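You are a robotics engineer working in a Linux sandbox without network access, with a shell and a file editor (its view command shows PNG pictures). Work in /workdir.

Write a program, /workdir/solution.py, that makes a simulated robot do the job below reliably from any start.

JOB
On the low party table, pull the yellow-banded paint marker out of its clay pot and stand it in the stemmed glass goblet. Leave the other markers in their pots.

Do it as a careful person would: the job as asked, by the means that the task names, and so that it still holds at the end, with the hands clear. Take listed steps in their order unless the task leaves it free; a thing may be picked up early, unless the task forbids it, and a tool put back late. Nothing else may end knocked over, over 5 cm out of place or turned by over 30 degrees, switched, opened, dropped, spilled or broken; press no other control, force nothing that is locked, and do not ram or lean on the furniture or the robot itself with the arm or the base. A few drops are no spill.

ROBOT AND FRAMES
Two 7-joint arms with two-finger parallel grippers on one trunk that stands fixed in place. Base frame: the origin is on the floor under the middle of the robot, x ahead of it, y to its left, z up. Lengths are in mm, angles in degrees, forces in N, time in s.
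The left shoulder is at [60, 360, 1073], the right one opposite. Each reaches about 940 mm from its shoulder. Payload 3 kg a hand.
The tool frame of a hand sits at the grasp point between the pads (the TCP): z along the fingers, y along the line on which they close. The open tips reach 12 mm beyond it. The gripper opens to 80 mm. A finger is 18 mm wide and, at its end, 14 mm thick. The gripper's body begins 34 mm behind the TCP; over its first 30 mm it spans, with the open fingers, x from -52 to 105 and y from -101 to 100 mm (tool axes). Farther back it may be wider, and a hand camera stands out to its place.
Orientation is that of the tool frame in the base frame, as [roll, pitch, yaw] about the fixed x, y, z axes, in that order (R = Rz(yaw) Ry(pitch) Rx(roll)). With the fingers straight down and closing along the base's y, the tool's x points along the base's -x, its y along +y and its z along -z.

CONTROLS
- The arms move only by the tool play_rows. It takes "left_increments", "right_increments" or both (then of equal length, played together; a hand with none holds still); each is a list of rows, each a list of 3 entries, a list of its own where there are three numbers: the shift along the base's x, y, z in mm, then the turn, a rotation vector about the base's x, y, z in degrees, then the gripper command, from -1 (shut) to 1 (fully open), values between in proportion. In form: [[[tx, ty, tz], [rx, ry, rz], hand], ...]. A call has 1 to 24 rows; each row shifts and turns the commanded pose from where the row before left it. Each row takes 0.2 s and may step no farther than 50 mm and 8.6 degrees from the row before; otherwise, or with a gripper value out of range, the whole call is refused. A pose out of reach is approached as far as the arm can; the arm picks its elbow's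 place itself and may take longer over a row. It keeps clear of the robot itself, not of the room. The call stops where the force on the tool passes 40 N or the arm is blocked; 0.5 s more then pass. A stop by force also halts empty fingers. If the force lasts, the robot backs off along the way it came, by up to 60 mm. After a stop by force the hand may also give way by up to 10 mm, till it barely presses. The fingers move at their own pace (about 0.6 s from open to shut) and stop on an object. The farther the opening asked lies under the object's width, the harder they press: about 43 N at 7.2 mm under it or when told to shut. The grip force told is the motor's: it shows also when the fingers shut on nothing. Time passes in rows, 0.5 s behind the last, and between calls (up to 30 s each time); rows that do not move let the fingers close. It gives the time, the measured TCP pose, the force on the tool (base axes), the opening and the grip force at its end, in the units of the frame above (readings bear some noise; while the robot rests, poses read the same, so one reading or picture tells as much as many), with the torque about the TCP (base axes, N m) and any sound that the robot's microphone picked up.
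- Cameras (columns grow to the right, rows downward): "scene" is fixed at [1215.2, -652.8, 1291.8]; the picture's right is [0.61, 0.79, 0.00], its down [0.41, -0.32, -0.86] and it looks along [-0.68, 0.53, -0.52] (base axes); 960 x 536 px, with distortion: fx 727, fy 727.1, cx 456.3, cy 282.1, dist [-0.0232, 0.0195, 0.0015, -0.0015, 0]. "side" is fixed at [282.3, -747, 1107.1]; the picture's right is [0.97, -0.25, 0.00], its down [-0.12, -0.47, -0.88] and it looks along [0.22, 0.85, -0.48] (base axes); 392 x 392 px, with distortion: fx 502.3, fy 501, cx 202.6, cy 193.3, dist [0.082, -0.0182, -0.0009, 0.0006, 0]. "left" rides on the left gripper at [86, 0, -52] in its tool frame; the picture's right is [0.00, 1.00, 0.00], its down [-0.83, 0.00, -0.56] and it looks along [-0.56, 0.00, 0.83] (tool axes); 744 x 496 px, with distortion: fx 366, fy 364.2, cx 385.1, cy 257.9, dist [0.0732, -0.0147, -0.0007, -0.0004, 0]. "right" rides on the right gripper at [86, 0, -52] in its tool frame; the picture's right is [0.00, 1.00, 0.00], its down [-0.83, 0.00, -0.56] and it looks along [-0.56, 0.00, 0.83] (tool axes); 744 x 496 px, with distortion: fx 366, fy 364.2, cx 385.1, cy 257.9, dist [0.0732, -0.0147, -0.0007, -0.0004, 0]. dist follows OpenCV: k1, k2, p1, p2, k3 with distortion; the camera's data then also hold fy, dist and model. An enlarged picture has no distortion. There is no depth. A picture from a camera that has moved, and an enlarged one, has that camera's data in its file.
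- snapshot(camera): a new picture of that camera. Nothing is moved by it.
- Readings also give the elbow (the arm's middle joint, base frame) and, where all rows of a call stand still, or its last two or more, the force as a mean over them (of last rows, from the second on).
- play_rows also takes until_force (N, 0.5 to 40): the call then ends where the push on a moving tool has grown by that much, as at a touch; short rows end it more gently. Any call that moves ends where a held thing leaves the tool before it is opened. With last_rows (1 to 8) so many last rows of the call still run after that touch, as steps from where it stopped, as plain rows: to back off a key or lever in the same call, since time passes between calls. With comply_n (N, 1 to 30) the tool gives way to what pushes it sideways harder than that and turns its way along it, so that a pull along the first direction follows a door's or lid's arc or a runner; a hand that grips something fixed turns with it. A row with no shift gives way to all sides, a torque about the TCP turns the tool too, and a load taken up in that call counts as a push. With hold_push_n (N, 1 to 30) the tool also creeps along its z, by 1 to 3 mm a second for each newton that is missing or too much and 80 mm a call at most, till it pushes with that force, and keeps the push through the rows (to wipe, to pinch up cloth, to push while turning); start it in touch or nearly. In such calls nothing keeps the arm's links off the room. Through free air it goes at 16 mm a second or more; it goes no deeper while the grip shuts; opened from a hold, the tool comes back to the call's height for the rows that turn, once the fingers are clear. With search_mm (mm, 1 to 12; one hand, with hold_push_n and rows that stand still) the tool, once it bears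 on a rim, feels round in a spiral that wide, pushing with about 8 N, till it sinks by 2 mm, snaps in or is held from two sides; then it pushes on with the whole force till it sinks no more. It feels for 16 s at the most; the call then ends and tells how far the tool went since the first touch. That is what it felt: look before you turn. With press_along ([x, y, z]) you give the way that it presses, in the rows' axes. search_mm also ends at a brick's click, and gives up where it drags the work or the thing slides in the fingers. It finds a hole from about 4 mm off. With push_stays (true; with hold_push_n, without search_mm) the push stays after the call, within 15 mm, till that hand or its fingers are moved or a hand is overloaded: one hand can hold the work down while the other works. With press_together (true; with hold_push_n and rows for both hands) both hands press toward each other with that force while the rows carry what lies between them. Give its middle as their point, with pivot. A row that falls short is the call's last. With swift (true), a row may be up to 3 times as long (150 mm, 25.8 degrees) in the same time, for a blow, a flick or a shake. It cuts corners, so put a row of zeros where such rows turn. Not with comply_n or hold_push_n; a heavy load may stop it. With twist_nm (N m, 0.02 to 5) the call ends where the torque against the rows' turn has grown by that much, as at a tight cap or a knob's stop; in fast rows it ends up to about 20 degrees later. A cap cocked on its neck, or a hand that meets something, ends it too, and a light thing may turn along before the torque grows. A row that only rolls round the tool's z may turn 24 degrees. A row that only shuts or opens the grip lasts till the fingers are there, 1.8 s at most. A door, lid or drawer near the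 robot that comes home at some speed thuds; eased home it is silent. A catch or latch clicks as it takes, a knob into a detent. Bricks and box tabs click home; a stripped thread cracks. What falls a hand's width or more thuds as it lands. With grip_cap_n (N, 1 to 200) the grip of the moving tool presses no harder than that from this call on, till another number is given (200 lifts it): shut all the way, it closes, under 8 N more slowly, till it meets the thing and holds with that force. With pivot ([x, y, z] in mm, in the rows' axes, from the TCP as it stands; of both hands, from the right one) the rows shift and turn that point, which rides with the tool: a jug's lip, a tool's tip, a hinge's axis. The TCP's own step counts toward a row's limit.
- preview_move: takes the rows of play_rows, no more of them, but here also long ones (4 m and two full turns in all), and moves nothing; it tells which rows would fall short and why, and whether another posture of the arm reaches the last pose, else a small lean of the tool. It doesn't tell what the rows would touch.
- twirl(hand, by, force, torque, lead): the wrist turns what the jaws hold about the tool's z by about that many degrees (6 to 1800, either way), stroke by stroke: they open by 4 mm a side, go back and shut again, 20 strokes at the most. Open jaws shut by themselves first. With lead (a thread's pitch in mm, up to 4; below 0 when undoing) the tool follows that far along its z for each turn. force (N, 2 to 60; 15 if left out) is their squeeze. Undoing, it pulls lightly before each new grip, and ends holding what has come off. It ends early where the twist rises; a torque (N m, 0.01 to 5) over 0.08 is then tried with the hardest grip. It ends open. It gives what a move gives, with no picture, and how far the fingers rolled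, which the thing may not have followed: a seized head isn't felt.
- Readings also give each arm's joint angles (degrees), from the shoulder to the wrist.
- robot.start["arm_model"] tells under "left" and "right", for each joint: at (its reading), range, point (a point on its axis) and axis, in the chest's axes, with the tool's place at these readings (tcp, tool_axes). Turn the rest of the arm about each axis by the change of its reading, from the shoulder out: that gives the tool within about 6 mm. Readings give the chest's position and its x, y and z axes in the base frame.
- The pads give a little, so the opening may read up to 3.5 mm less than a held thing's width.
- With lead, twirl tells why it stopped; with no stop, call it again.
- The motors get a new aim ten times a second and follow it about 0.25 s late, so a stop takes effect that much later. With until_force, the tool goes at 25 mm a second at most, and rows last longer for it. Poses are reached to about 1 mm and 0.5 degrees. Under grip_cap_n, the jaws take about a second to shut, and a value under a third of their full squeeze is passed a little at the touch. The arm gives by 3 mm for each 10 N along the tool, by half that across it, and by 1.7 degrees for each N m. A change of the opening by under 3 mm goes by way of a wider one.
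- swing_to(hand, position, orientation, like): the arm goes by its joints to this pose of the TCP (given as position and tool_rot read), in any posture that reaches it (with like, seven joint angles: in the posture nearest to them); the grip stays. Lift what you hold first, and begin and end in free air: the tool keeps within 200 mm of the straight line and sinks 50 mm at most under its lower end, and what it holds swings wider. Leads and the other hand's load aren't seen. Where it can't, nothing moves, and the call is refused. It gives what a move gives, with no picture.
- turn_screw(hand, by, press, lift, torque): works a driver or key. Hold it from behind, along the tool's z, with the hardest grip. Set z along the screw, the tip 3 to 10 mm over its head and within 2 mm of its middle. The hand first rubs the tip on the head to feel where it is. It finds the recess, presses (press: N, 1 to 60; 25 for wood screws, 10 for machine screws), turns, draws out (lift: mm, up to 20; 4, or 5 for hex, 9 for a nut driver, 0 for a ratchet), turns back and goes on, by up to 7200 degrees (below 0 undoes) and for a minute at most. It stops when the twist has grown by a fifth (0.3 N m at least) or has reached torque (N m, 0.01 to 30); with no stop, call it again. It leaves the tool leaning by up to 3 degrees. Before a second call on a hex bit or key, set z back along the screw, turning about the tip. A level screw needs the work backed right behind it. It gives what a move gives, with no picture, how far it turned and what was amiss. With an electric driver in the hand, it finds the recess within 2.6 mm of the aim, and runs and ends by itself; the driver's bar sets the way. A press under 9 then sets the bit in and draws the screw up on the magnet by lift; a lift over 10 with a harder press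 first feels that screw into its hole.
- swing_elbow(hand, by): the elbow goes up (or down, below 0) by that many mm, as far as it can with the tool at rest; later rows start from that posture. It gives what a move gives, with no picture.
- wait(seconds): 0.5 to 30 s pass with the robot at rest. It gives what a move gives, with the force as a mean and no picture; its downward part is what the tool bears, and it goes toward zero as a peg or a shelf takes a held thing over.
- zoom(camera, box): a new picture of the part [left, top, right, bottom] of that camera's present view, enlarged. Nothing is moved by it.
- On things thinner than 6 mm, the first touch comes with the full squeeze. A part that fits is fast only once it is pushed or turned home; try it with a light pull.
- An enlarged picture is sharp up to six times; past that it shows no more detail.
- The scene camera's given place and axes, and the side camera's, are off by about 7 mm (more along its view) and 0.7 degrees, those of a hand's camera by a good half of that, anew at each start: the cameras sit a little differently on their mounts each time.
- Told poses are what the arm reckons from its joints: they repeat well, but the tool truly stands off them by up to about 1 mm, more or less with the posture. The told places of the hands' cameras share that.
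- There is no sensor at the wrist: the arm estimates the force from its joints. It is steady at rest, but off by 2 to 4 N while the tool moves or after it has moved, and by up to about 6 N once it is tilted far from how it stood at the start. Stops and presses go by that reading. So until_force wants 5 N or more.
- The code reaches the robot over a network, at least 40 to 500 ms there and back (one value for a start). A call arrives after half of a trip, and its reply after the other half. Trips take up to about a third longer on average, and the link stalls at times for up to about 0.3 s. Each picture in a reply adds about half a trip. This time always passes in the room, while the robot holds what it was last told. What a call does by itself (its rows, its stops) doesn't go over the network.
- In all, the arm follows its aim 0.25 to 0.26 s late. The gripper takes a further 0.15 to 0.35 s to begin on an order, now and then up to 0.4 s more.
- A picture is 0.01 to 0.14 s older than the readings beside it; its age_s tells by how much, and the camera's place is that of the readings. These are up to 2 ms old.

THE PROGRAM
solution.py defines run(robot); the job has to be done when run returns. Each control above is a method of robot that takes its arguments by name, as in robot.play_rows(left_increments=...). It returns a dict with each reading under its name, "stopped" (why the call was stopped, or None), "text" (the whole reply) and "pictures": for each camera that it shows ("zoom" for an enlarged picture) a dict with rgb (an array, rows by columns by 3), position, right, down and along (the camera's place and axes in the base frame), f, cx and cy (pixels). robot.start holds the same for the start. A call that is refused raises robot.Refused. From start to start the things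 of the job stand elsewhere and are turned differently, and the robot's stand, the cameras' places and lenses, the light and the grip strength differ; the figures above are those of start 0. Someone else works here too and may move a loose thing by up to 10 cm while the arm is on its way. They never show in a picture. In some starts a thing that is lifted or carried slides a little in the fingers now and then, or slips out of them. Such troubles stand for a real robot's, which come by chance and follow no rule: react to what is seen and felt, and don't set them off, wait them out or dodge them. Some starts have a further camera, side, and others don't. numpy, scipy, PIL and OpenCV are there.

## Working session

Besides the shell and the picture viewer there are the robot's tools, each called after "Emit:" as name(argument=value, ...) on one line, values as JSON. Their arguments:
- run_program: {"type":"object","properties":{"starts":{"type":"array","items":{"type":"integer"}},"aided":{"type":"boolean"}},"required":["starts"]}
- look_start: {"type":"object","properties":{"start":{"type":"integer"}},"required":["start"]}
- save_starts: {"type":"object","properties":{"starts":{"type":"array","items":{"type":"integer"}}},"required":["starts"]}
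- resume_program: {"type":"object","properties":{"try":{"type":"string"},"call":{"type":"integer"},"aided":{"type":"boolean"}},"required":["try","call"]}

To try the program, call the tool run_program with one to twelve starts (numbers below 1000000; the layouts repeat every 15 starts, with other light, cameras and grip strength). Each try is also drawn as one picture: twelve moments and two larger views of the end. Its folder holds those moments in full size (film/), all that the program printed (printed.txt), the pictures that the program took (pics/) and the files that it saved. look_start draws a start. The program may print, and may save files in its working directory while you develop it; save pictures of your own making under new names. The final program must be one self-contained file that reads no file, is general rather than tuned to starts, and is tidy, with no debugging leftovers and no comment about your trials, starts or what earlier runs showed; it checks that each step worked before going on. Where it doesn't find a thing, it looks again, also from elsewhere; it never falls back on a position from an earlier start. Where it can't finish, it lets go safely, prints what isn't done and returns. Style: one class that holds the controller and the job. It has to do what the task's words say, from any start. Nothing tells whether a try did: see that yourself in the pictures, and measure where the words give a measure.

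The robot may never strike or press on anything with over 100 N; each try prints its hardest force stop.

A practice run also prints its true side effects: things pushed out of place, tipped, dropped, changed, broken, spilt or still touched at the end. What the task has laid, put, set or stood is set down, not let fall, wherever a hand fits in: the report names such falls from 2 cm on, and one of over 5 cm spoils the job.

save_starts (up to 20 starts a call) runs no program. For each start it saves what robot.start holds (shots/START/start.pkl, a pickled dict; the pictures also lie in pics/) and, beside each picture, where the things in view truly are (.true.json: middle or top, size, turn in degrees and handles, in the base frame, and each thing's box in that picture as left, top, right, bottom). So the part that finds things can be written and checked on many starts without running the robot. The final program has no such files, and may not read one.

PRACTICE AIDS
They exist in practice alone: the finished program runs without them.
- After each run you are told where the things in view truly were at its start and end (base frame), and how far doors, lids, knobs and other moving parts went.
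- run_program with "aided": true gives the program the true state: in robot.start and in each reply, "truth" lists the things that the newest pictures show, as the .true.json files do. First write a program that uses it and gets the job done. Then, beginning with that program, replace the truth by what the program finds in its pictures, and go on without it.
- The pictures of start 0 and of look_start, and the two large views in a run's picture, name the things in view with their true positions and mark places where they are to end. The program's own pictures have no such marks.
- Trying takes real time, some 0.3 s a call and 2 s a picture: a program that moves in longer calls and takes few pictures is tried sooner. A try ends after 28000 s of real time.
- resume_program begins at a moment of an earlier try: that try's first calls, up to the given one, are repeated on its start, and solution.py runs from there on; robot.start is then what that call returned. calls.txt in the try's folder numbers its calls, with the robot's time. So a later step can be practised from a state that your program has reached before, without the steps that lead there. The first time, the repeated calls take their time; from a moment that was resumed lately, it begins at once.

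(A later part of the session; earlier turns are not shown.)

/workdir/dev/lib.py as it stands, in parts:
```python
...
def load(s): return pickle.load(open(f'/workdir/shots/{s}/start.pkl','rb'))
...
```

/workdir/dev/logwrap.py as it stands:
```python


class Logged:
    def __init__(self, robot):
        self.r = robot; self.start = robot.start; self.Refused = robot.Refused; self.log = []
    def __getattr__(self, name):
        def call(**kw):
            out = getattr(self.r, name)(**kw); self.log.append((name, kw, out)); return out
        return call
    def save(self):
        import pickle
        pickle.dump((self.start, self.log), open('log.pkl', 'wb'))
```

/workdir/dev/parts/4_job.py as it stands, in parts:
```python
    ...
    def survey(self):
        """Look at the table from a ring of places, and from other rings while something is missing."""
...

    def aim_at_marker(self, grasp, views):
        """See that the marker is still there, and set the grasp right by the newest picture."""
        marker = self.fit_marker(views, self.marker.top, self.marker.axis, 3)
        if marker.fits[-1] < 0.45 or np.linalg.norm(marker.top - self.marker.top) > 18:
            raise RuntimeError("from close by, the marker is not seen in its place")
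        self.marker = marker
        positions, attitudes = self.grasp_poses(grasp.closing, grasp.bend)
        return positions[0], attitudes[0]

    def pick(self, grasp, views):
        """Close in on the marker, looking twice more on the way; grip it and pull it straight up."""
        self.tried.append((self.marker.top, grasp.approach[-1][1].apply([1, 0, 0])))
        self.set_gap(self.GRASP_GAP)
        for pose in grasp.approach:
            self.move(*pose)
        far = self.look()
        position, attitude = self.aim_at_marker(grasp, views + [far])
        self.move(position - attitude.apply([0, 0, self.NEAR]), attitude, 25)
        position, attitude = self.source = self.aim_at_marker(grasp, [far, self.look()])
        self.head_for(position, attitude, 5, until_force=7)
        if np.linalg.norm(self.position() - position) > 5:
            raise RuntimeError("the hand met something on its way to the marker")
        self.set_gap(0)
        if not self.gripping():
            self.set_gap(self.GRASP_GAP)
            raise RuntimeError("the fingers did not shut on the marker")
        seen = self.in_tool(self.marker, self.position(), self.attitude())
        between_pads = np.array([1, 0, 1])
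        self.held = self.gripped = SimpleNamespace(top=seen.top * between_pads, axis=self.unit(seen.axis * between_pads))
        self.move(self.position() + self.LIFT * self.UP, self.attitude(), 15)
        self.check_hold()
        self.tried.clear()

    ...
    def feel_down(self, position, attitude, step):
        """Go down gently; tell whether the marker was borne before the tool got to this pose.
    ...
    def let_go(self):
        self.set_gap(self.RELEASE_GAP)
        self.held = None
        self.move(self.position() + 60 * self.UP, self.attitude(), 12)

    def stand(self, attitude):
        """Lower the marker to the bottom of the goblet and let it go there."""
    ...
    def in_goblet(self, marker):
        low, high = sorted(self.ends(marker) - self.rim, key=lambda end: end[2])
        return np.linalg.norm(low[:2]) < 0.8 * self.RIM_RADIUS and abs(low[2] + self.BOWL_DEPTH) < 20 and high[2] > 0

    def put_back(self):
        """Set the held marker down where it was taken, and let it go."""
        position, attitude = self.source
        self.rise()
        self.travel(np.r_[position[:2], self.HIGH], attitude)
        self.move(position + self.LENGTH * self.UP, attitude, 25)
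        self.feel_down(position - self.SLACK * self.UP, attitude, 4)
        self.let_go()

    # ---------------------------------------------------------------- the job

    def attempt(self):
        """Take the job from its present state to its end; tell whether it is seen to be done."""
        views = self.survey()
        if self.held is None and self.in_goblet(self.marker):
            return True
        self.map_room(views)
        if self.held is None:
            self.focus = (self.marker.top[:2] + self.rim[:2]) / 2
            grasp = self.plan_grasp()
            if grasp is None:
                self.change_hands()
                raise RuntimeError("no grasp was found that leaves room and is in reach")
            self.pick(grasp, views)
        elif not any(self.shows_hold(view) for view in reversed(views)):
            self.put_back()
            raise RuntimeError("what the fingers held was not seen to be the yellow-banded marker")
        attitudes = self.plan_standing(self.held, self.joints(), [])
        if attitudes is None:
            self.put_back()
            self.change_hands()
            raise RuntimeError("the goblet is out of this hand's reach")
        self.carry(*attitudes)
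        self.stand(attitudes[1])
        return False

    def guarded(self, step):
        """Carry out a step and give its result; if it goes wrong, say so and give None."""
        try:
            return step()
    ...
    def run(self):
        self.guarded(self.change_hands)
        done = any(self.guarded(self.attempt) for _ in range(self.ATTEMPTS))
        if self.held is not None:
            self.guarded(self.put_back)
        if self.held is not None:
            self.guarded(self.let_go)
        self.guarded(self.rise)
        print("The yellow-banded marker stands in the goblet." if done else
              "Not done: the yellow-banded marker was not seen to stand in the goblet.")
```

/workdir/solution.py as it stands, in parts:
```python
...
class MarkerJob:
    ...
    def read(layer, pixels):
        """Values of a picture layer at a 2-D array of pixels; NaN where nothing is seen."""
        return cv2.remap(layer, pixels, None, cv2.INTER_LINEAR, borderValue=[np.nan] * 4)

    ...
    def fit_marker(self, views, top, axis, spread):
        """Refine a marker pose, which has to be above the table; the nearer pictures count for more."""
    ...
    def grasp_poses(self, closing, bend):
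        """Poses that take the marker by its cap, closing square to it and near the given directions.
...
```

Emit:
run_program(starts=[0,7,2])

```text
start 0: the program ran to its end; ended at 160 s after 114 calls; force stops 0; side effects: none; picture: runs/015_start0/film.png
truly, at the start (base frame, mm): yellow-banded paint marker middle [461.0, -115.0, 474.0], turned 89.0 degrees; glass goblet middle [587.0, 28.0, 490.0], turned -29.0 degrees; flip lid middle [473.0, 207.0, 548.0], turned to -0.0 degrees (shut 0.0, open 150.0); flip lid middle [525.0, 253.0, 548.0], turned to -0.0 degrees (shut 0.0, open 150.0); flip lid middle [490.0, 239.0, 548.0], turned to -0.0 degrees (shut 0.0, open 150.0); flip lid middle [437.0, 211.0, 548.0], turned to -0.0 degrees (shut 0.0, open 150.0); flip lid middle [524.0, 291.0, 548.0], turned to -0.0 degrees (shut 0.0, open 150.0); flip lid middle [457.0, 268.0, 548.0], turned to -0.0 degrees (shut 0.0, open 150.0); flip lid middle [429.0, 247.0, 548.0], turned to -0.0 degrees (shut 0.0, open 150.0); flip lid middle [483.0, 294.0, 548.0], turned to -0.0 degrees (shut 0.0, open 150.0); flip lid middle [400.0, 205.0, 548.0], turned to -0.0 degrees (shut 0.0, open 150.0); flip lid middle [551.0, 319.0, 548.0], turned to -0.0 degrees (shut 0.0, open 150.0); flip lid middle [510.0, 330.0, 548.0], turned to -0.0 degrees (shut 0.0, open 150.0); flip lid middle [386.0, 235.0, 548.0], turned to -0.0 degrees (shut 0.0, open 150.0); flip lid middle [398.0, 267.0, 548.0], turned to -0.0 degrees (shut 0.0, open 150.0); flip lid middle [442.0, 313.0, 548.0], turned to -0.0 degrees (shut 0.0, open 150.0)
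truly, at the end (base frame, mm): yellow-banded paint marker middle [587.0, 28.0, 532.0], turned 74.0 degrees; glass goblet middle [587.0, 28.0, 490.0], turned -29.0 degrees; glass bud vase middle [386.0, -49.0, 526.0], turned 90.0 degrees; purple-banded paint marker middle [505.0, -129.0, 474.0], turned 91.0 degrees; pink-banded paint marker middle [430.0, -157.0, 474.0], turned 91.0 degrees; black-banded paint marker middle [440.0, -165.0, 472.0], turned 95.0 degrees; red-banded paint marker middle [442.0, -181.0, 474.0], turned 91.0 degrees; orange-banded paint marker middle [505.0, -176.0, 475.0], turned 89.0 degrees; teal-banded paint marker middle [460.0, -192.0, 474.0], turned 91.0 degrees; blue-banded paint marker middle [488.0, -190.0, 474.0], turned 88.0 degrees; flameless candle middle [478.0, 60.0, 473.0], turned -120.0 degrees; flip lid middle [400.0, 205.0, 548.0], turned to -0.0 degrees (shut 0.0, open 150.0); flip lid middle [473.0, 207.0, 548.0], turned to -0.0 degrees (shut 0.0, open 150.0); flip lid middle [437.0, 211.0, 548.0], turned to -0.0 degrees (shut 0.0, open 150.0); medium clay pot middle [472.0, -154.0, 453.0], turned 126.0 degrees
truly, parts that move: flip lid turns from 0 (shut) to 150 (open) degrees: -0 at the start, -0 to -0 on the way, -0 at the end; flip lid turns from 0 (shut) to 150 (open) degrees: -0 at the start, -0 to -0 on the way, -0 at the end; flip lid turns from 0 (shut) to 150 (open) degrees: -0 at the start, -0 to -0 on the way, -0 at the end; flip lid turns from 0 (shut) to 150 (open) degrees: -0 at the start, -0 to -0 on the way, -0 at the end; flip lid turns from 0 (shut) to 150 (open) degrees: -0 at the start, -0 to -0 on the way, -0 at the end; flip lid turns from 0 (shut) to 150 (open) degrees: -0 at the start, -0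 to -0 on the way, -0 at the end; flip lid turns from 0 (shut) to 150 (open) degrees: -0 at the start, -0 to -0 on the way, -0 at the end; flip lid turns from 0 (shut) to 150 (open) degrees: -0 at the start, -0 to -0 on the way, -0 at the end
Setback: the goblet is out of this hand's reach.
The yellow-banded marker stands in the goblet.

start 7: the program ran to its end; ended at 196 s after 137 calls; force stops 0; side effects: none; picture: runs/015_start7/film.png
truly, at the start (base frame, mm): yellow-banded paint marker middle [511.0, -14.0, 474.0], turned 89.0 degrees; glass goblet middle [641.0, 117.0, 490.0], turned -96.0 degrees; flip lid middle [523.0, 307.0, 548.0], turned to -0.0 degrees (shut 0.0, open 150.0); flip lid middle [487.0, 311.0, 548.0], turned to -0.0 degrees (shut 0.0, open 150.0); flip lid middle [450.0, 305.0, 548.0], turned to -0.0 degrees (shut 0.0, open 150.0); flip lid middle [540.0, 339.0, 548.0], turned to -0.0 degrees (shut 0.0, open 150.0); flip lid middle [478.0, 347.0, 548.0], turned to -0.0 degrees (shut 0.0, open 150.0); flip lid middle [436.0, 336.0, 548.0], turned to -0.0 degrees (shut 0.0, open 150.0); flip lid middle [507.0, 368.0, 548.0], turned to -0.0 degrees (shut 0.0, open 150.0); flip lid middle [575.0, 353.0, 548.0], turned to -0.0 degrees (shut 0.0, open 150.0); flip lid middle [402.0, 338.0, 548.0], turned to -0.0 degrees (shut 0.0, open 150.0); flip lid middle [448.0, 368.0, 548.0], turned to -0.0 degrees (shut 0.0, open 150.0); flip lid middle [533.0, 394.0, 548.0], turned to -0.0 degrees (shut 0.0, open 150.0); flip lid middle [574.0, 391.0, 548.0], turned to -0.0 degrees (shut 0.0, open 150.0); flip lid middle [386.0, 367.0, 548.0], turned to -0.0 degrees (shut 0.0, open 150.0); flip lid middle [422.0,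 393.0, 548.0], turned to -0.0 degrees (shut 0.0, open 150.0)
truly, at the end (base frame, mm): yellow-banded paint marker middle [643.0, 127.0, 532.0], turned 15.0 degrees; glass goblet middle [641.0, 117.0, 490.0], turned -96.0 degrees; carnation posy middle [457.0, 693.0, 603.0], turned 90.0 degrees; glass bud vase middle [436.0, 51.0, 526.0], turned 90.0 degrees; purple-banded paint marker middle [555.0, -29.0, 474.0], turned 91.0 degrees; pink-banded paint marker middle [480.0, -57.0, 474.0], turned 90.0 degrees; black-banded paint marker middle [490.0, -65.0, 472.0], turned 94.0 degrees; red-banded paint marker middle [492.0, -81.0, 474.0], turned 91.0 degrees; orange-banded paint marker middle [554.0, -77.0, 475.0], turned 89.0 degrees; teal-banded paint marker middle [511.0, -92.0, 474.0], turned 91.0 degrees; blue-banded paint marker middle [537.0, -91.0, 474.0], turned 88.0 degrees; flameless candle middle [527.0, 160.0, 473.0], turned -120.0 degrees; flip lid middle [492.0, 541.0, 548.0], turned to -0.0 degrees (shut 0.0, open 150.0); flip lid middle [450.0, 305.0, 548.0], turned to -0.0 degrees (shut 0.0, open 150.0); flip lid middle [523.0, 307.0, 548.0], turned to -0.0 degrees (shut 0.0, open 150.0); flip lid middle [458.0, 534.0, 548.0], turned to -0.0 degrees (shut 0.0, open 150.0)
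truly, parts that move: flip lid turns from 0 (shut) to 150 (open) degrees: -0 at the start, -0 to -0 on the way, -0 at the end; flip lid turns from 0 (shut) to 150 (open) degrees: -0 at the start, -0 to -0 on the way, -0 at the end; flip lid turns from 0 (shut) to 150 (open) degrees: -0 at the start, -0 to -0 on the way, -0 at the end; flip lid turns from 0 (shut) to 150 (open) degrees: -0 at the start, -0 to -0 on the way, -0 at the end; flip lid turns from 0 (shut) to 150 (open) degrees: -0 at the start, -0 to -0 on the way, -0 at the end; flip lid turns from 0 (shut) to 150 (open) degrees: -0 at the start, -0 to -0 on the way, -0 at the end; flip lid turns from 0 (shut) to 150 (open) degrees: -0 at the start, -0 to -0 on the way, -0 at the end; flip lid turns from 0 (shut) to 150 (open) degrees: -0 at the start, -0 to -0 on the way, -0 at the end
Setback: the goblet is out of this hand's reach.
Setback: no grasp was found that leaves room and is in reach.
The yellow-banded marker stands in the goblet.

start 2: the program ran to its end; ended at 366 s after 247 calls; force stops 0; side effects: none; picture: runs/015_start2/film.png
truly, at the start (base frame, mm): yellow-banded paint marker middle [511.0, -114.0, 474.0], turned 89.0 degrees; glass goblet middle [621.0, 52.0, 490.0], turned 5.0 degrees; flip lid middle [575.0, 253.0, 548.0], turned to -0.0 degrees (shut 0.0, open 150.0); flip lid middle [540.0, 239.0, 548.0], turned to -0.0 degrees (shut 0.0, open 150.0); flip lid middle [523.0, 207.0, 548.0], turned to -0.0 degrees (shut 0.0, open 150.0); flip lid middle [574.0, 291.0, 548.0], turned to -0.0 degrees (shut 0.0, open 150.0); flip lid middle [507.0, 268.0, 548.0], turned to -0.0 degrees (shut 0.0, open 150.0); flip lid middle [533.0, 294.0, 548.0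], turned to -0.0 degrees (shut 0.0, open 150.0); flip lid middle [487.0, 211.0, 548.0], turned to -0.0 degrees (shut 0.0, open 150.0); flip lid middle [479.0, 247.0, 548.0], turned to -0.0 degrees (shut 0.0, open 150.0); flip lid middle [601.0, 319.0, 548.0], turned to -0.0 degrees (shut 0.0, open 150.0); flip lid middle [560.0, 330.0, 548.0], turned to -0.0 degrees (shut 0.0, open 150.0); flip lid middle [492.0, 313.0, 548.0], turned to -0.0 degrees (shut 0.0, open 150.0); flip lid middle [450.0, 205.0, 548.0], turned to -0.0 degrees (shut 0.0, open 150.0); flip lid middle [524.0, 342.0, 548.0], turned to -0.0 degrees (shut 0.0, open 150.0); flip lid middle [448.0, 268.0, 548.0], turned to -0.0 degrees (shut 0.0, open 150.0)
truly, at the end (base frame, mm): yellow-banded paint marker middle [604.0, 48.0, 531.0], turned 102.0 degrees; glass goblet middle [621.0, 52.0, 490.0], turned 5.0 degrees; flip lid middle [523.0, 207.0, 548.0], turned to -0.0 degrees (shut 0.0, open 150.0); flip lid middle [540.0, 239.0, 548.0], turned to -0.0 degrees (shut 0.0, open 150.0); flip lid middle [487.0, 211.0, 548.0], turned to -0.0 degrees (shut 0.0, open 150.0); flip lid middle [575.0, 253.0, 548.0], turned to -0.0 degrees (shut 0.0, open 150.0); flip lid middle [450.0, 205.0, 548.0], turned to -0.0 degrees (shut 0.0, open 150.0); flip lid middle [479.0, 247.0, 548.0], turned to -0.0 degrees (shut 0.0, open 150.0); flip lid middle [507.0, 268.0, 548.0], turned to -0.0 degrees (shut 0.0, open 150.0); flip lid middle [574.0, 291.0, 548.0], turned to -0.0 degrees (shut 0.0, open 150.0); flameless candle middle [528.0, 60.0, 473.0], turned -120.0 degrees; flip lid middle [533.0, 294.0, 548.0], turned to -0.0 degrees (shut 0.0, open 150.0); flip lid middle [436.0, 236.0, 548.0], turned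 to -0.0 degrees (shut 0.0, open 150.0); paint bottle middle [523.0, 208.0, 497.0], turned 47.0 degrees; flip lid middle [601.0, 319.0, 548.0], turned to -0.0 degrees (shut 0.0, open 150.0); flip lid middle [448.0, 268.0, 548.0], turned to -0.0 degrees (shut 0.0, open 150.0)
truly, parts that move: flip lid turns from 0 (shut) to 150 (open) degrees: -0 at the start, -0 to -0 on the way, -0 at the end; flip lid turns from 0 (shut) to 150 (open) degrees: -0 at the start, -0 to -0 on the way, -0 at the end; flip lid turns from 0 (shut) to 150 (open) degrees: -0 at the start, -0 to -0 on the way, -0 at the end; flip lid turns from 0 (shut) to 150 (open) degrees: -0 at the start, -0 to -0 on the way, -0 at the end; flip lid turns from 0 (shut) to 150 (open) degrees: -0 at the start, -0 to -0 on the way, -0 at the end; flip lid turns from 0 (shut) to 150 (open) degrees: -0 at the start, -0 to -0 on the way, -0 at the end; flip lid turns from 0 (shut) to 150 (open) degrees: -0 at the start, -0 to -0 on the way, -0 at the end; flip lid turns from 0 (shut) to 150 (open) degrees: -0 at the start, -0 to -0 on the way, -0 at the end
Setback: the goblet is out of this hand's reach.
Setback: from close by, the marker is not seen in its place.
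Setback: from close by, the marker is not seen in its place.
Setback: from close by, the marker is not seen in its place.
Setback: from close by, the marker is not seen in its place.
Setback: from close by, the marker is not seen in its place.
Not done: the yellow-banded marker was not seen to stand in the goblet.
```

```bash
cd /workdir/dev; for s in 2 0; do grep -E 'plan_grasp|find_marker|aim_at|plan_st' ../runs/015_start$s/notes.txt | grep -v 'plan_standing None' | sed -n '7,40p' | cut -c1-150; echo; done; python3 - <<'EOF'
import pickle
_,log=pickle.load(open('/workdir/runs/015_start2/log.pkl','rb'))
P=[i for i,(n,k,o) in enumerate(log) if n=='snapshot']
print([(k,i,round(log[i-1][2]['left_position'][2])) for k,i in enumerate(P) if log[i-1][0]=='play_rows' and log[i-1][2]['left_position'][2]<800])
EOF
```

```text
69 t=83.6 plan_standing (360, [-0.52, -0.0, -0.86])
69 t=83.6 plan_grasp (array([35]), (350, [-0.5, -0.2, -0.84]))
74 t=108.2 aim_at_marker ([507.61, -97.72, 542.03], [0.09, -0.25, -0.96], [0.29, 0.39, 0.41, 0.32, 0.3, 0.29, 0.56])
98 t=129.3 find_marker ([507.67, -100.17, 538.35], [0.08, -0.25, -0.96], [0.45, 0.49, 0.48, 0.33, 0.37, 0.41])
100 t=129.3 plan_standing (360, [-0.52, -0.0, -0.86])
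100 t=129.3 plan_grasp (array([35]), (341, [-0.49, -0.1, -0.87]))
105 t=153.1 aim_at_marker ([507.55, -98.07, 542.19], [0.09, -0.24, -0.97], [0.33, 0.41, 0.45, 0.34, 0.33, 0.34, 0.54])
129 t=174.3 find_marker ([507.66, -100.92, 538.43], [0.08, -0.25, -0.96], [0.48, 0.53, 0.48, 0.37, 0.39, 0.41])
131 t=174.3 plan_standing (360, [-0.52, -0.0, -0.86])
131 t=174.3 plan_grasp (array([35]), (341, [-0.49, -0.1, -0.87]))
136 t=197.7 aim_at_marker ([507.77, -97.84, 542.63], [0.08, -0.26, -0.96], [0.33, 0.43, 0.4, 0.35, 0.33, 0.28, 0.53])
160 t=219.1 find_marker ([507.61, -100.44, 539.54], [0.08, -0.25, -0.96], [0.47, 0.51, 0.48, 0.36, 0.41, 0.41])
162 t=219.1 plan_standing (345, [-0.5, 0.13, -0.86])
162 t=219.1 plan_grasp (array([35]), (341, [-0.49, -0.1, -0.87]))
167 t=241.8 aim_at_marker ([507.61, -98.42, 542.01], [0.09, -0.24, -0.97], [0.36, 0.47, 0.4, 0.35, 0.33, 0.34, 0.56])
191 t=264.1 find_marker ([507.76, -100.53, 538.31], [0.08, -0.25, -0.96], [0.45, 0.5, 0.48, 0.37, 0.38, 0.41])
193 t=264.1 plan_standing (345, [-0.5, 0.13, -0.86])
193 t=264.1 plan_grasp (array([35]), (340, [-0.49, -0.1, -0.87]))
198 t=288.5 aim_at_marker ([507.52, -98.24, 542.39], [0.09, -0.24, -0.97], [0.36, 0.4, 0.45, 0.36, 0.31, 0.32, 0.56])
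222 t=310.1 find_marker ([507.5, -100.4, 539.0], [0.08, -0.25, -0.96], [0.47, 0.53, 0.48, 0.37, 0.37, 0.42])
224 t=310.1 plan_standing (345, [-0.5, 0.13, -0.86])
224 t=310.1 plan_grasp (array([35]), (331, [-0.46, -0.01, -0.89]))
229 t=334.9 aim_at_marker ([507.18, -98.68, 542.5], [0.09, -0.25, -0.96], [0.38, 0.45, 0.47, 0.36, 0.33, 0.37, 0.64])
231 t=337.0 aim_at_marker ([507.12, -98.8, 541.16], [0.04, -0.23, -0.97], [0.66, 0.52])
236 t=344.9 plan_standing (345, [-0.5, 0.13, -0.86])

69 t=83.1 plan_standing (300, [-0.29, 0.51, -0.81])
69 t=83.1 plan_grasp (array([40]), (322, [-0.48, 0.14, -0.86]))
74 t=107.3 aim_at_marker ([456.85, -99.27, 541.02], [0.07, -0.23, -0.97], [0.5, 0.55, 0.46, 0.3, 0.35, 0.39, 0.79])
76 t=109.2 aim_at_marker ([456.08, -98.84, 539.71], [0.06, -0.23, -0.97], [0.76, 0.61])
81 t=116.1 plan_standing (315, [-0.41, 0.41, -0.81])
113 t=152.2 find_marker ([587.41, 28.2, 598.59], [0.01, 0.01, -1.0], [0.48, 0.47, 0.37, 0.38, 0.47, 0.43])

[(15, 73, 646), (16, 75, 569), (23, 104, 649), (24, 106, 571), (31, 135, 650), (32, 137, 571), (39, 166, 649), (40, 168, 571), (47, 197, 650), (48, 199, 571), (55, 228, 652), (56, 230, 572), (57, 234, 705), (58, 238, 734)]
```

```bash
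cd /workdir/dev; python3 - <<'EOF'
import re
p='parts/4_job.py'; s=open(p).read()
old=s[s.index('    def aim_at_marker('):s.index('    def pick(')]
new='''    def aim_at_marker(self, grasp, views):
        """See that the marker is still there, and set the grasp right by the newest picture.

        A partly hidden marker is only accepted once another side has been tried.
        """
        marker = self.fit_marker(views, self.marker.top, self.marker.axis, 3)
        enough = 0.45 if len(self.tried) < 2 else 0.3
        if marker.fits[-1] < enough or np.linalg.norm(marker.top - self.marker.top) > 18:
            raise RuntimeError("from close by, the marker is not seen in its place")
        self.marker = marker
        positions, attitudes = self.grasp_poses(grasp.closing, grasp.bend)
        return positions[0], attitudes[0]

'''
s=s.replace(old,new)
s=s.replace('''        self.feel_down(position - self.SLACK * self.UP, attitude, 4)
        self.let_go()
''','''        try:
            self.feel_down(position - self.SLACK * self.UP, attitude, 4)
        finally:
            self.let_go()
''')
s=s.replace('''        self.stand(attitudes[1])
        return False
''','''        self.stand(attitudes[1])
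        self.survey()
        if not self.in_goblet(self.marker):
            raise RuntimeError("the marker does not stand in the goblet")
        return True
''')
s=s.replace('''        if self.held is not None:
            self.guarded(self.let_go)
''','')
s=s.replace('''"""Take the job from its present state to its end; tell whether it is seen to be done."""''','''"""Take the job from its present state to its end, and see that it is done."""''')
open(p,'w').write(s)
EOF
./build.sh final; awk 'length>118 {print FILENAME": "FNR": "length}' parts/*.py; python3 -m pyflakes ../solution.py 2>&1 | head; for n in $(grep -oE '\b[A-Z][A-Z_]{2,}\b' parts/0_head.py | sort -u); do c=$(grep -cE "self\.$n\b" ../solution.py); [ $c = 0 ] && echo unused $n; done; grep -n "view.red\|\.red\b" ../solution.py
```

```text
  817  5024 44120 ../solution.py
parts/2_see.py: 141: 125
parts/2_see.py: 236: 122
parts/3_plan.py: 60: 122
parts/3_plan.py: 153: 119
parts/4_job.py: 23: 120
parts/4_job.py: 57: 121
python3.13: No module named pyflakes
207:        view.red = np.ascontiguousarray(view.colour[..., 0])
388:        step = self.step_across(view, view.red, points, far * radial, reach)
410:                dx, dy = np.nan_to_num(np.gradient(self.read(view.red, self.project(view, plane))))
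```

```bash
cd /workdir/dev && cat build.sh && wc -l parts/*.py && awk 'length>118 {print FILENAME": "FNR": "length}' parts/*.py; cat /workdir/solution.py | sed -n 1,300p
```

```text
#!/bin/bash
cd /workdir/dev
if [ "$1" = final ]; then cat parts/*.py > ../solution.py; else cat parts/[0-8]*.py logwrap.py $2 devrun.py > ../solution.py; fi
python3 -m py_compile ../solution.py && rm -rf ../__pycache__ && wc ../solution.py
   92 parts/0_head.py
   85 parts/1_move.py
  258 parts/2_see.py
  186 parts/3_plan.py
  192 parts/4_job.py
    4 parts/9_run.py
  817 total
parts/2_see.py: 141: 125
parts/2_see.py: 236: 122
parts/3_plan.py: 60: 122
parts/3_plan.py: 153: 119
parts/4_job.py: 23: 120
parts/4_job.py: 57: 121
"""Pull the yellow-banded paint marker out of its clay pot and stand it in the glass goblet.

A hand camera surveys the table and finds the marker, the goblet and whatever stands in the
way. The marker is taken by its cap, carried over the goblet, lowered until it touches the
bottom and let go. Each step is checked; after a setback the table is surveyed again.

Lengths are in mm and angles in degrees, in the base frame unless said otherwise.
"""
from itertools import combinations
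from types import SimpleNamespace

import cv2
import numpy as np
from scipy import ndimage
from scipy.spatial.transform import Rotation


class MarkerJob:
    """The controller and the job. A step that goes wrong raises RuntimeError."""

    UP = np.array([0.0, 0.0, 1.0])
    SIDE = {"left": 1, "right": -1}

    # The marker, measured from the yellow dot on its cap.
    LENGTH = 136.0
    BAND = (41.5, 66.0)
    CAP_RADIUS, BODY_RADIUS, DOT_RADIUS = 6.4, 5.8, 4.3

    # The goblet: its rim, the rim's height over the table and over the bottom of the bowl.
    RIM_RADIUS, GOBLET_HEIGHT, BOWL_DEPTH = 39.8, 179.0, 115.0

    # The hand camera in the tool frame: its place, its right, down and along, and its housing in those.
    CAMERA_PLACE = np.array([86.0, 0.0, -52.0])
    CAMERA_AXES = np.array([[0.0, 1.0, 0.0], [-0.8268, 0.0, -0.5625], [-0.5625, 0.0, 0.8268]])
    CAMERA_BOX = ((-14, 14), (-14, 14), (-27, 1))

    # Boxes (x, y and z ranges in the tool frame); a finger's y counts from the face of its pad.
    FINGER_BOXES = (((-9, 9), (0, 14), (-6, 12)), ((-10, 10), (8, 26), (-34, -6)))
    HAND_BOXES = (((-21, 21), (-102, 102), (-110, -34)), ((-52, -21), (-18, 18), (-84, -44)),
                  ((21, 80), (-8, 8), (-100, -64)), ((-30, 30), (-95, 95), (-150, -110)),
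                  ((-45, 45), (-28, 28), (-160, -92)))

    # The arm as balls: one behind the tool, the others back from the wrist and aside along its axis.
    ARM_RADIUS, WRIST_BACK = 57.0, 203.0
    FOREARM_BALLS = ((0, -10), (0, 35), (0, 85), (80, 70), (160, 55), (240, 10), (320, 0))

    FULL_GAP, GRASP_GAP, RELEASE_GAP = 80.0, 32.0, 22.0
    GRIP_DEPTH = 11.0   # from the end of the cap to the grasp point
    LEAN = 4.0          # the marker is let go leaning this much, so that it settles clear of the hand
    AMPLE = 25.0        # room round the marker and the hand while carrying
    FAR, NEAR = 140.0, 45.0     # distances from which the marker is looked at before the grasp
    LIFT = 175.0        # this far up, the marker is out of its pot
    HOVER = 30.0        # of the marker over the rim, before it goes in
    SLACK = 12.0        # by which a touch may come above or below where it is expected
    CELL, LAYER = 4.0, 6.0      # of the obstacle map
    HIGH = 880.0        # height of the tool when surveying
    PARK = np.array([480.0, 600.0, 980.0])      # of the idle left hand; the right one's is opposite
    FOCUS_RANGE = ((420, -180), (640, 180))     # of a survey's middle: in reach, and clear of the idle hand
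    ATTEMPTS = 7

    def __init__(self, robot):
        self.robot = robot
        self.now = robot.start
        self.hand = "left"
        self.grip = {"left": 1.0, "right": 1.0}
        self.mount = {}
        self.rng = np.random.default_rng(0)
        self.focus = np.array([520.0, 0.0])
        self.marker = None
        self.rim = None
        self.room = None
        self.gripped = self.held = None
        self.source = None
        self.tried = []

    @staticmethod
    def unit(vectors):
        return vectors / (np.linalg.norm(vectors, axis=-1, keepdims=True) + 1e-9)

    def climb(self, score, start, spread, rounds=14, size=140):
        """Maximise score (rows of parameters -> values) near start, by the cross-entropy method."""
        best = mean = np.array(start, float)
        cover = np.diag(np.square(spread).astype(float))
        for _ in range(rounds):
            trials = self.rng.multivariate_normal(mean, cover, size)
            trials[0] = best
            values = score(trials)
            elite = trials[np.argsort(-values)[:size // 7]]
            cover = 0.3 * cover + 0.7 * (elite - mean).T @ (elite - mean) / len(elite)
            best, mean = elite[0], elite.mean(axis=0)
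        return best, values.max()


    # ---------------------------------------------------------------- moving

    def position(self):
        return np.array(self.now[self.hand + "_position"], float)

    def attitude(self):
        return Rotation.from_euler("xyz", self.now[self.hand + "_tool_rot"], degrees=True)

    def joints(self):
        return np.array(self.now[self.hand + "_joint angles"], float)

    def gap(self):
        return self.now[self.hand + "_finger_gap"]

    def gripping(self):
        """Whether the fingers are shut on something as thick as the marker."""
        return self.grip[self.hand] == -1 and 7 < self.gap() < 16

    @staticmethod
    def downward(yaw, tilt):
        """Fingers down with the camera's side toward yaw, then that side raised by tilt."""
        return Rotation.from_euler("ZXY", np.stack(np.broadcast_arrays(yaw, 180, tilt), axis=-1), degrees=True)

    def row(self, start, end, count=1):
        """One of count equal rows that lead from one pose (position, attitude) to another."""
        shift, turn = end[0] - start[0], (end[1] * start[1].inv()).as_rotvec(degrees=True)
        return [(shift / count).tolist(), (turn / count).tolist(), self.grip[self.hand]]

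    def head_for(self, position, attitude, step=40.0, **options):
        """Go straight toward a pose, step mm a row; tell why the move was stopped, if it was."""
        start, end = (self.position(), self.attitude()), (position, attitude)
        shift, turn, _ = self.row(start, end)
        count = int(max(np.linalg.norm(shift) / step, np.linalg.norm(turn) / min(8.0, step / 4))) + 1
        for done in range(0, count, 24):
            rows = [self.row(start, end, count)] * min(24, count - done)
            self.now = self.robot.play_rows(**{self.hand + "_increments": rows}, **options)
            if self.now["stopped"]:
                break
        return self.now["stopped"]

    def move(self, position, attitude, step=40.0):
        """Go straight to a pose, and make sure that the tool has got there."""
        stopped = self.head_for(position, attitude, step)
        if stopped:
            raise RuntimeError(f"a move was stopped ({stopped})")
        if np.linalg.norm(self.position() - position) > 5:
            raise RuntimeError("the hand fell short of its aim")

    def set_gap(self, gap):
        self.grip[self.hand] = 2 * gap / self.FULL_GAP - 1
        self.head_for(self.position(), self.attitude())

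    def reachable(self, poses):
        """Whether the arm can go through these poses, from where it is."""
        rows = [self.row(*pair) for pair in zip([(self.position(), self.attitude())] + poses, poses)]
        try:
            return "fall short" not in self.robot.preview_move(**{self.hand + "_increments": rows})["text"]
        except self.robot.Refused:
            return False

    def unwound(self):
        """The present pose with the last joint in the middle of its range, free to turn either way."""
        arm = self.robot.start["arm_model"][self.hand]
        roll = np.sign(np.dot(arm["axis"][6], arm["tool_axes"][2])) * (np.mean(arm["range"][6]) - self.joints()[6])
        return self.position(), self.attitude() * Rotation.from_euler("z", roll, degrees=True)

    def travel(self, position, attitude):
        """Go to a pose high over the table, or as near to it as the arm gets."""
        way = [(position, attitude)]
        if not self.reachable(way) and self.reachable([self.unwound()] + way):
            way.insert(0, self.unwound())
        for pose in way:
            stopped = self.head_for(*pose)
            if stopped:
                raise RuntimeError(f"a move was stopped ({stopped})")

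    def rise(self):
        self.head_for(np.r_[self.position()[:2], max(self.HIGH, self.position()[2])], self.attitude(), 30)

    def change_hands(self):
        """Park the working hand at its side and go on with the other one."""
        self.rise()
        self.travel(self.PARK * [1, self.SIDE[self.hand], 1], self.downward(180, 0))
        self.hand = "left" if self.hand == "right" else "right"
    # ---------------------------------------------------------------- pictures

    def look(self):
        """Take a picture with the working hand's camera and work out what is needed from it."""
        picture = self.robot.snapshot(camera=self.hand)["pictures"][self.hand]
        return self.develop(picture)

    def develop(self, picture):
        rgb = cv2.GaussianBlur(picture["rgb"].astype(np.float32), (0, 0), 0.7) + 4
        red, green, blue = cv2.split(rgb)
        yellow = (np.clip(((np.minimum(red, green) - blue) / (red + 10) - 0.25) / 0.35, 0, 1)
                  * np.clip((green / red - 0.62) / 0.1, 0, 1) * np.clip((1.08 - green / red) / 0.08, 0, 1))
        told = np.array([picture["right"], picture["down"], picture["along"]], float)
        view = SimpleNamespace(
            focal=np.array([picture["f"], picture.get("fy", picture["f"])]),
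            centre=np.array([picture["cx"], picture["cy"]]),
            dist=np.array(picture.get("dist", np.zeros(5)), float),
            tcp=self.position(), tool=Rotation.from_matrix(told.T @ self.CAMERA_AXES),
            colour=np.log(rgb), blue=np.log(blue), yellow=yellow)
        if self.hand not in self.mount:
            self.mount[self.hand] = self.calibrate(view)
        shift, roll = self.mount[self.hand][:3], self.mount[self.hand][3]
        view.origin = view.tcp + view.tool.apply(self.CAMERA_PLACE + shift @ self.CAMERA_AXES)
        view.axes = Rotation.from_euler("z", roll, degrees=True).as_matrix() @ told
        for side in (1, -1):
            for box in self.FINGER_BOXES:
                corners = (self.box_points(box, 100) + [0, self.gap() / 2, 0]) * [1, side, 1]
                outline = cv2.convexHull(self.project(view, view.tcp + view.tool.apply(corners)))
                cv2.fillConvexPoly(view.colour, outline.astype(np.int32), [np.nan] * 3)
        view.red = np.ascontiguousarray(view.colour[..., 0])
        return view

    def calibrate(self, view):
        """Find how the camera sits on its mount (shift, roll) from the edges of the black pads."""
        along, ones = np.linspace(-7, 7, 9), np.ones(9)
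        edges = np.r_[np.c_[8.5 * ones, 9 * ones, 3.5 + along], np.c_[along, 8 * ones, -5.2 * ones]]

        def contrast(mounts, reach):
            sides = []
            for offset in (reach, -reach):
                points = edges + [0, self.gap() / 2 + offset, 0]
                points = (np.r_[points, points * [1, -1, 1]] - self.CAMERA_PLACE) @ self.CAMERA_AXES.T
                x, y, z = np.moveaxis(points - mounts[:, None, :3], -1, 0)
                roll = np.radians(mounts[:, 3:])
                local = np.stack([x - roll * y, y + roll * x, z], axis=-1)
                sides.append(self.read(view.blue, self.pixels(view, local)))
            return np.nan_to_num(np.tanh(sides[0] - sides[1])).mean(axis=1)

        grid = np.mgrid[-10:11, -10:11, -16:17, 0:1].reshape(4, -1).T.astype(float)
        mount = grid[np.argmax(contrast(grid, 1.2))]
        mount, _ = self.climb(lambda mounts: contrast(mounts, 0.8), mount, [1, 1, 1, 0.4])
        mount, fit = self.climb(lambda mounts: contrast(mounts, 0.3), mount, [0.5, 0.5, 0.5, 0.3])
        return mount if fit > 0.25 else np.zeros(4)

    @staticmethod
    def pixels(view, local):
        """Pixels of points given in the camera's own axes."""
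        depth = np.maximum(local[..., 2], 1.0)
        x, y = local[..., 0] / depth, local[..., 1] / depth
        k1, k2, p1, p2, k3 = view.dist
        r2 = np.minimum(x * x + y * y, 3.0)
        gain = 1 + r2 * (k1 + r2 * (k2 + r2 * k3))
        u = x * gain + 2 * p1 * x * y + p2 * (r2 + 2 * x * x)
        v = y * gain + p1 * (r2 + 2 * y * y) + 2 * p2 * x * y
        return (np.stack([u, v], axis=-1) * view.focal + view.centre).astype(np.float32)

    def project(self, view, points):
        return self.pixels(view, (points - view.origin) @ view.axes.T)

    @staticmethod
    def read(layer, pixels):
        """Values of a picture layer at a 2-D array of pixels; NaN where nothing is seen."""
        return cv2.remap(layer, pixels, None, cv2.INTER_LINEAR, borderValue=[np.nan] * 4)

    def step_across(self, view, layer, points, outward, reach):
        """How much a layer drops across the given edge points, from inside to outside."""
        distance = np.linalg.norm(points[:, :1] - view.origin, axis=-1, keepdims=True)
        offset = outward * np.maximum(reach, 1.3 * distance / view.focal[0])
        inside = self.read(layer, self.project(view, points - offset))
        return inside - self.read(layer, self.project(view, points + offset))

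    # ---------------------------------------------------------------- the marker

    def marker_match(self, view, poses, reach):
        """How well a picture shows the marker's outline, and its yellow, at each pose (dot, point on the axis)."""
        top = poses[:, None, :3]
        axis = self.unit(poses[:, None, 3:] - top)
        sight = self.unit(view.origin - top - self.BAND[0] * axis)
        across = self.unit(np.cross(axis, sight))
        front = np.cross(across, axis)

        def radial(angles):
            angles = np.radians(angles)[:, None]
            return np.cos(angles) * front + np.sin(angles) * across

        def flanks(layer, first, last, radius):
            outward = radial(np.repeat([90, -90], 6))
            points = top + np.tile(np.linspace(first, last, 6), 2)[:, None] * axis + radius * outward
            return self.step_across(view, layer, points, outward, reach)

        def end(layer, at, way, arc):
            return self.step_across(view, layer, top + at * axis + self.BODY_RADIUS * arc, way * axis, 1.5 * reach)

        ring, arc = radial(np.arange(0, 360, 45)), radial(np.linspace(-45, 45, 5))
        facing = np.sum(self.unit(top - view.origin) * axis, axis=-1, keepdims=True)
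        dot = self.step_across(view, view.yellow, top + self.DOT_RADIUS * ring, ring, reach)
        outline = ((0.20, np.tanh(2.5 * flanks(view.blue, 5, self.BAND[0] - 3, self.CAP_RADIUS))),
                   (0.20, np.tanh(2.5 * flanks(view.blue, self.BAND[1] + 4, self.LENGTH - 5, self.BODY_RADIUS))),
                   (0.06, np.tanh(2.5 * end(view.blue, self.LENGTH, 1, arc * np.sign(facing)))))
        colour = ((0.17, flanks(view.yellow, self.BAND[0] + 3, self.BAND[1] - 3, self.BODY_RADIUS)),
                  (0.11, end(view.yellow, self.BAND[0], -1, arc)),
                  (0.11, end(view.yellow, self.BAND[1], 1, arc)),
                  (0.15, dot * np.clip(5 * facing[..., 0], 0, 1)))
        return np.array([sum(weight * np.nan_to_num(part).mean(axis=1) for weight, part in parts)
                         for parts in (outline, colour)])

    def fit_marker(self, views, top, axis, spread):
        """Refine a marker pose, which has to be above the table; the nearer pictures count for more."""
        weights = np.array([np.linalg.norm(view.origin - top) ** -2 for view in views])

        def match(poses, reach):
            lowest = poses[:, 2] + self.LENGTH * self.unit(poses[:, 3:] - poses[:, :3])[:, 2].clip(max=0)
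            shown = [self.marker_match(view, poses, reach).sum(axis=0) for view in views]
```

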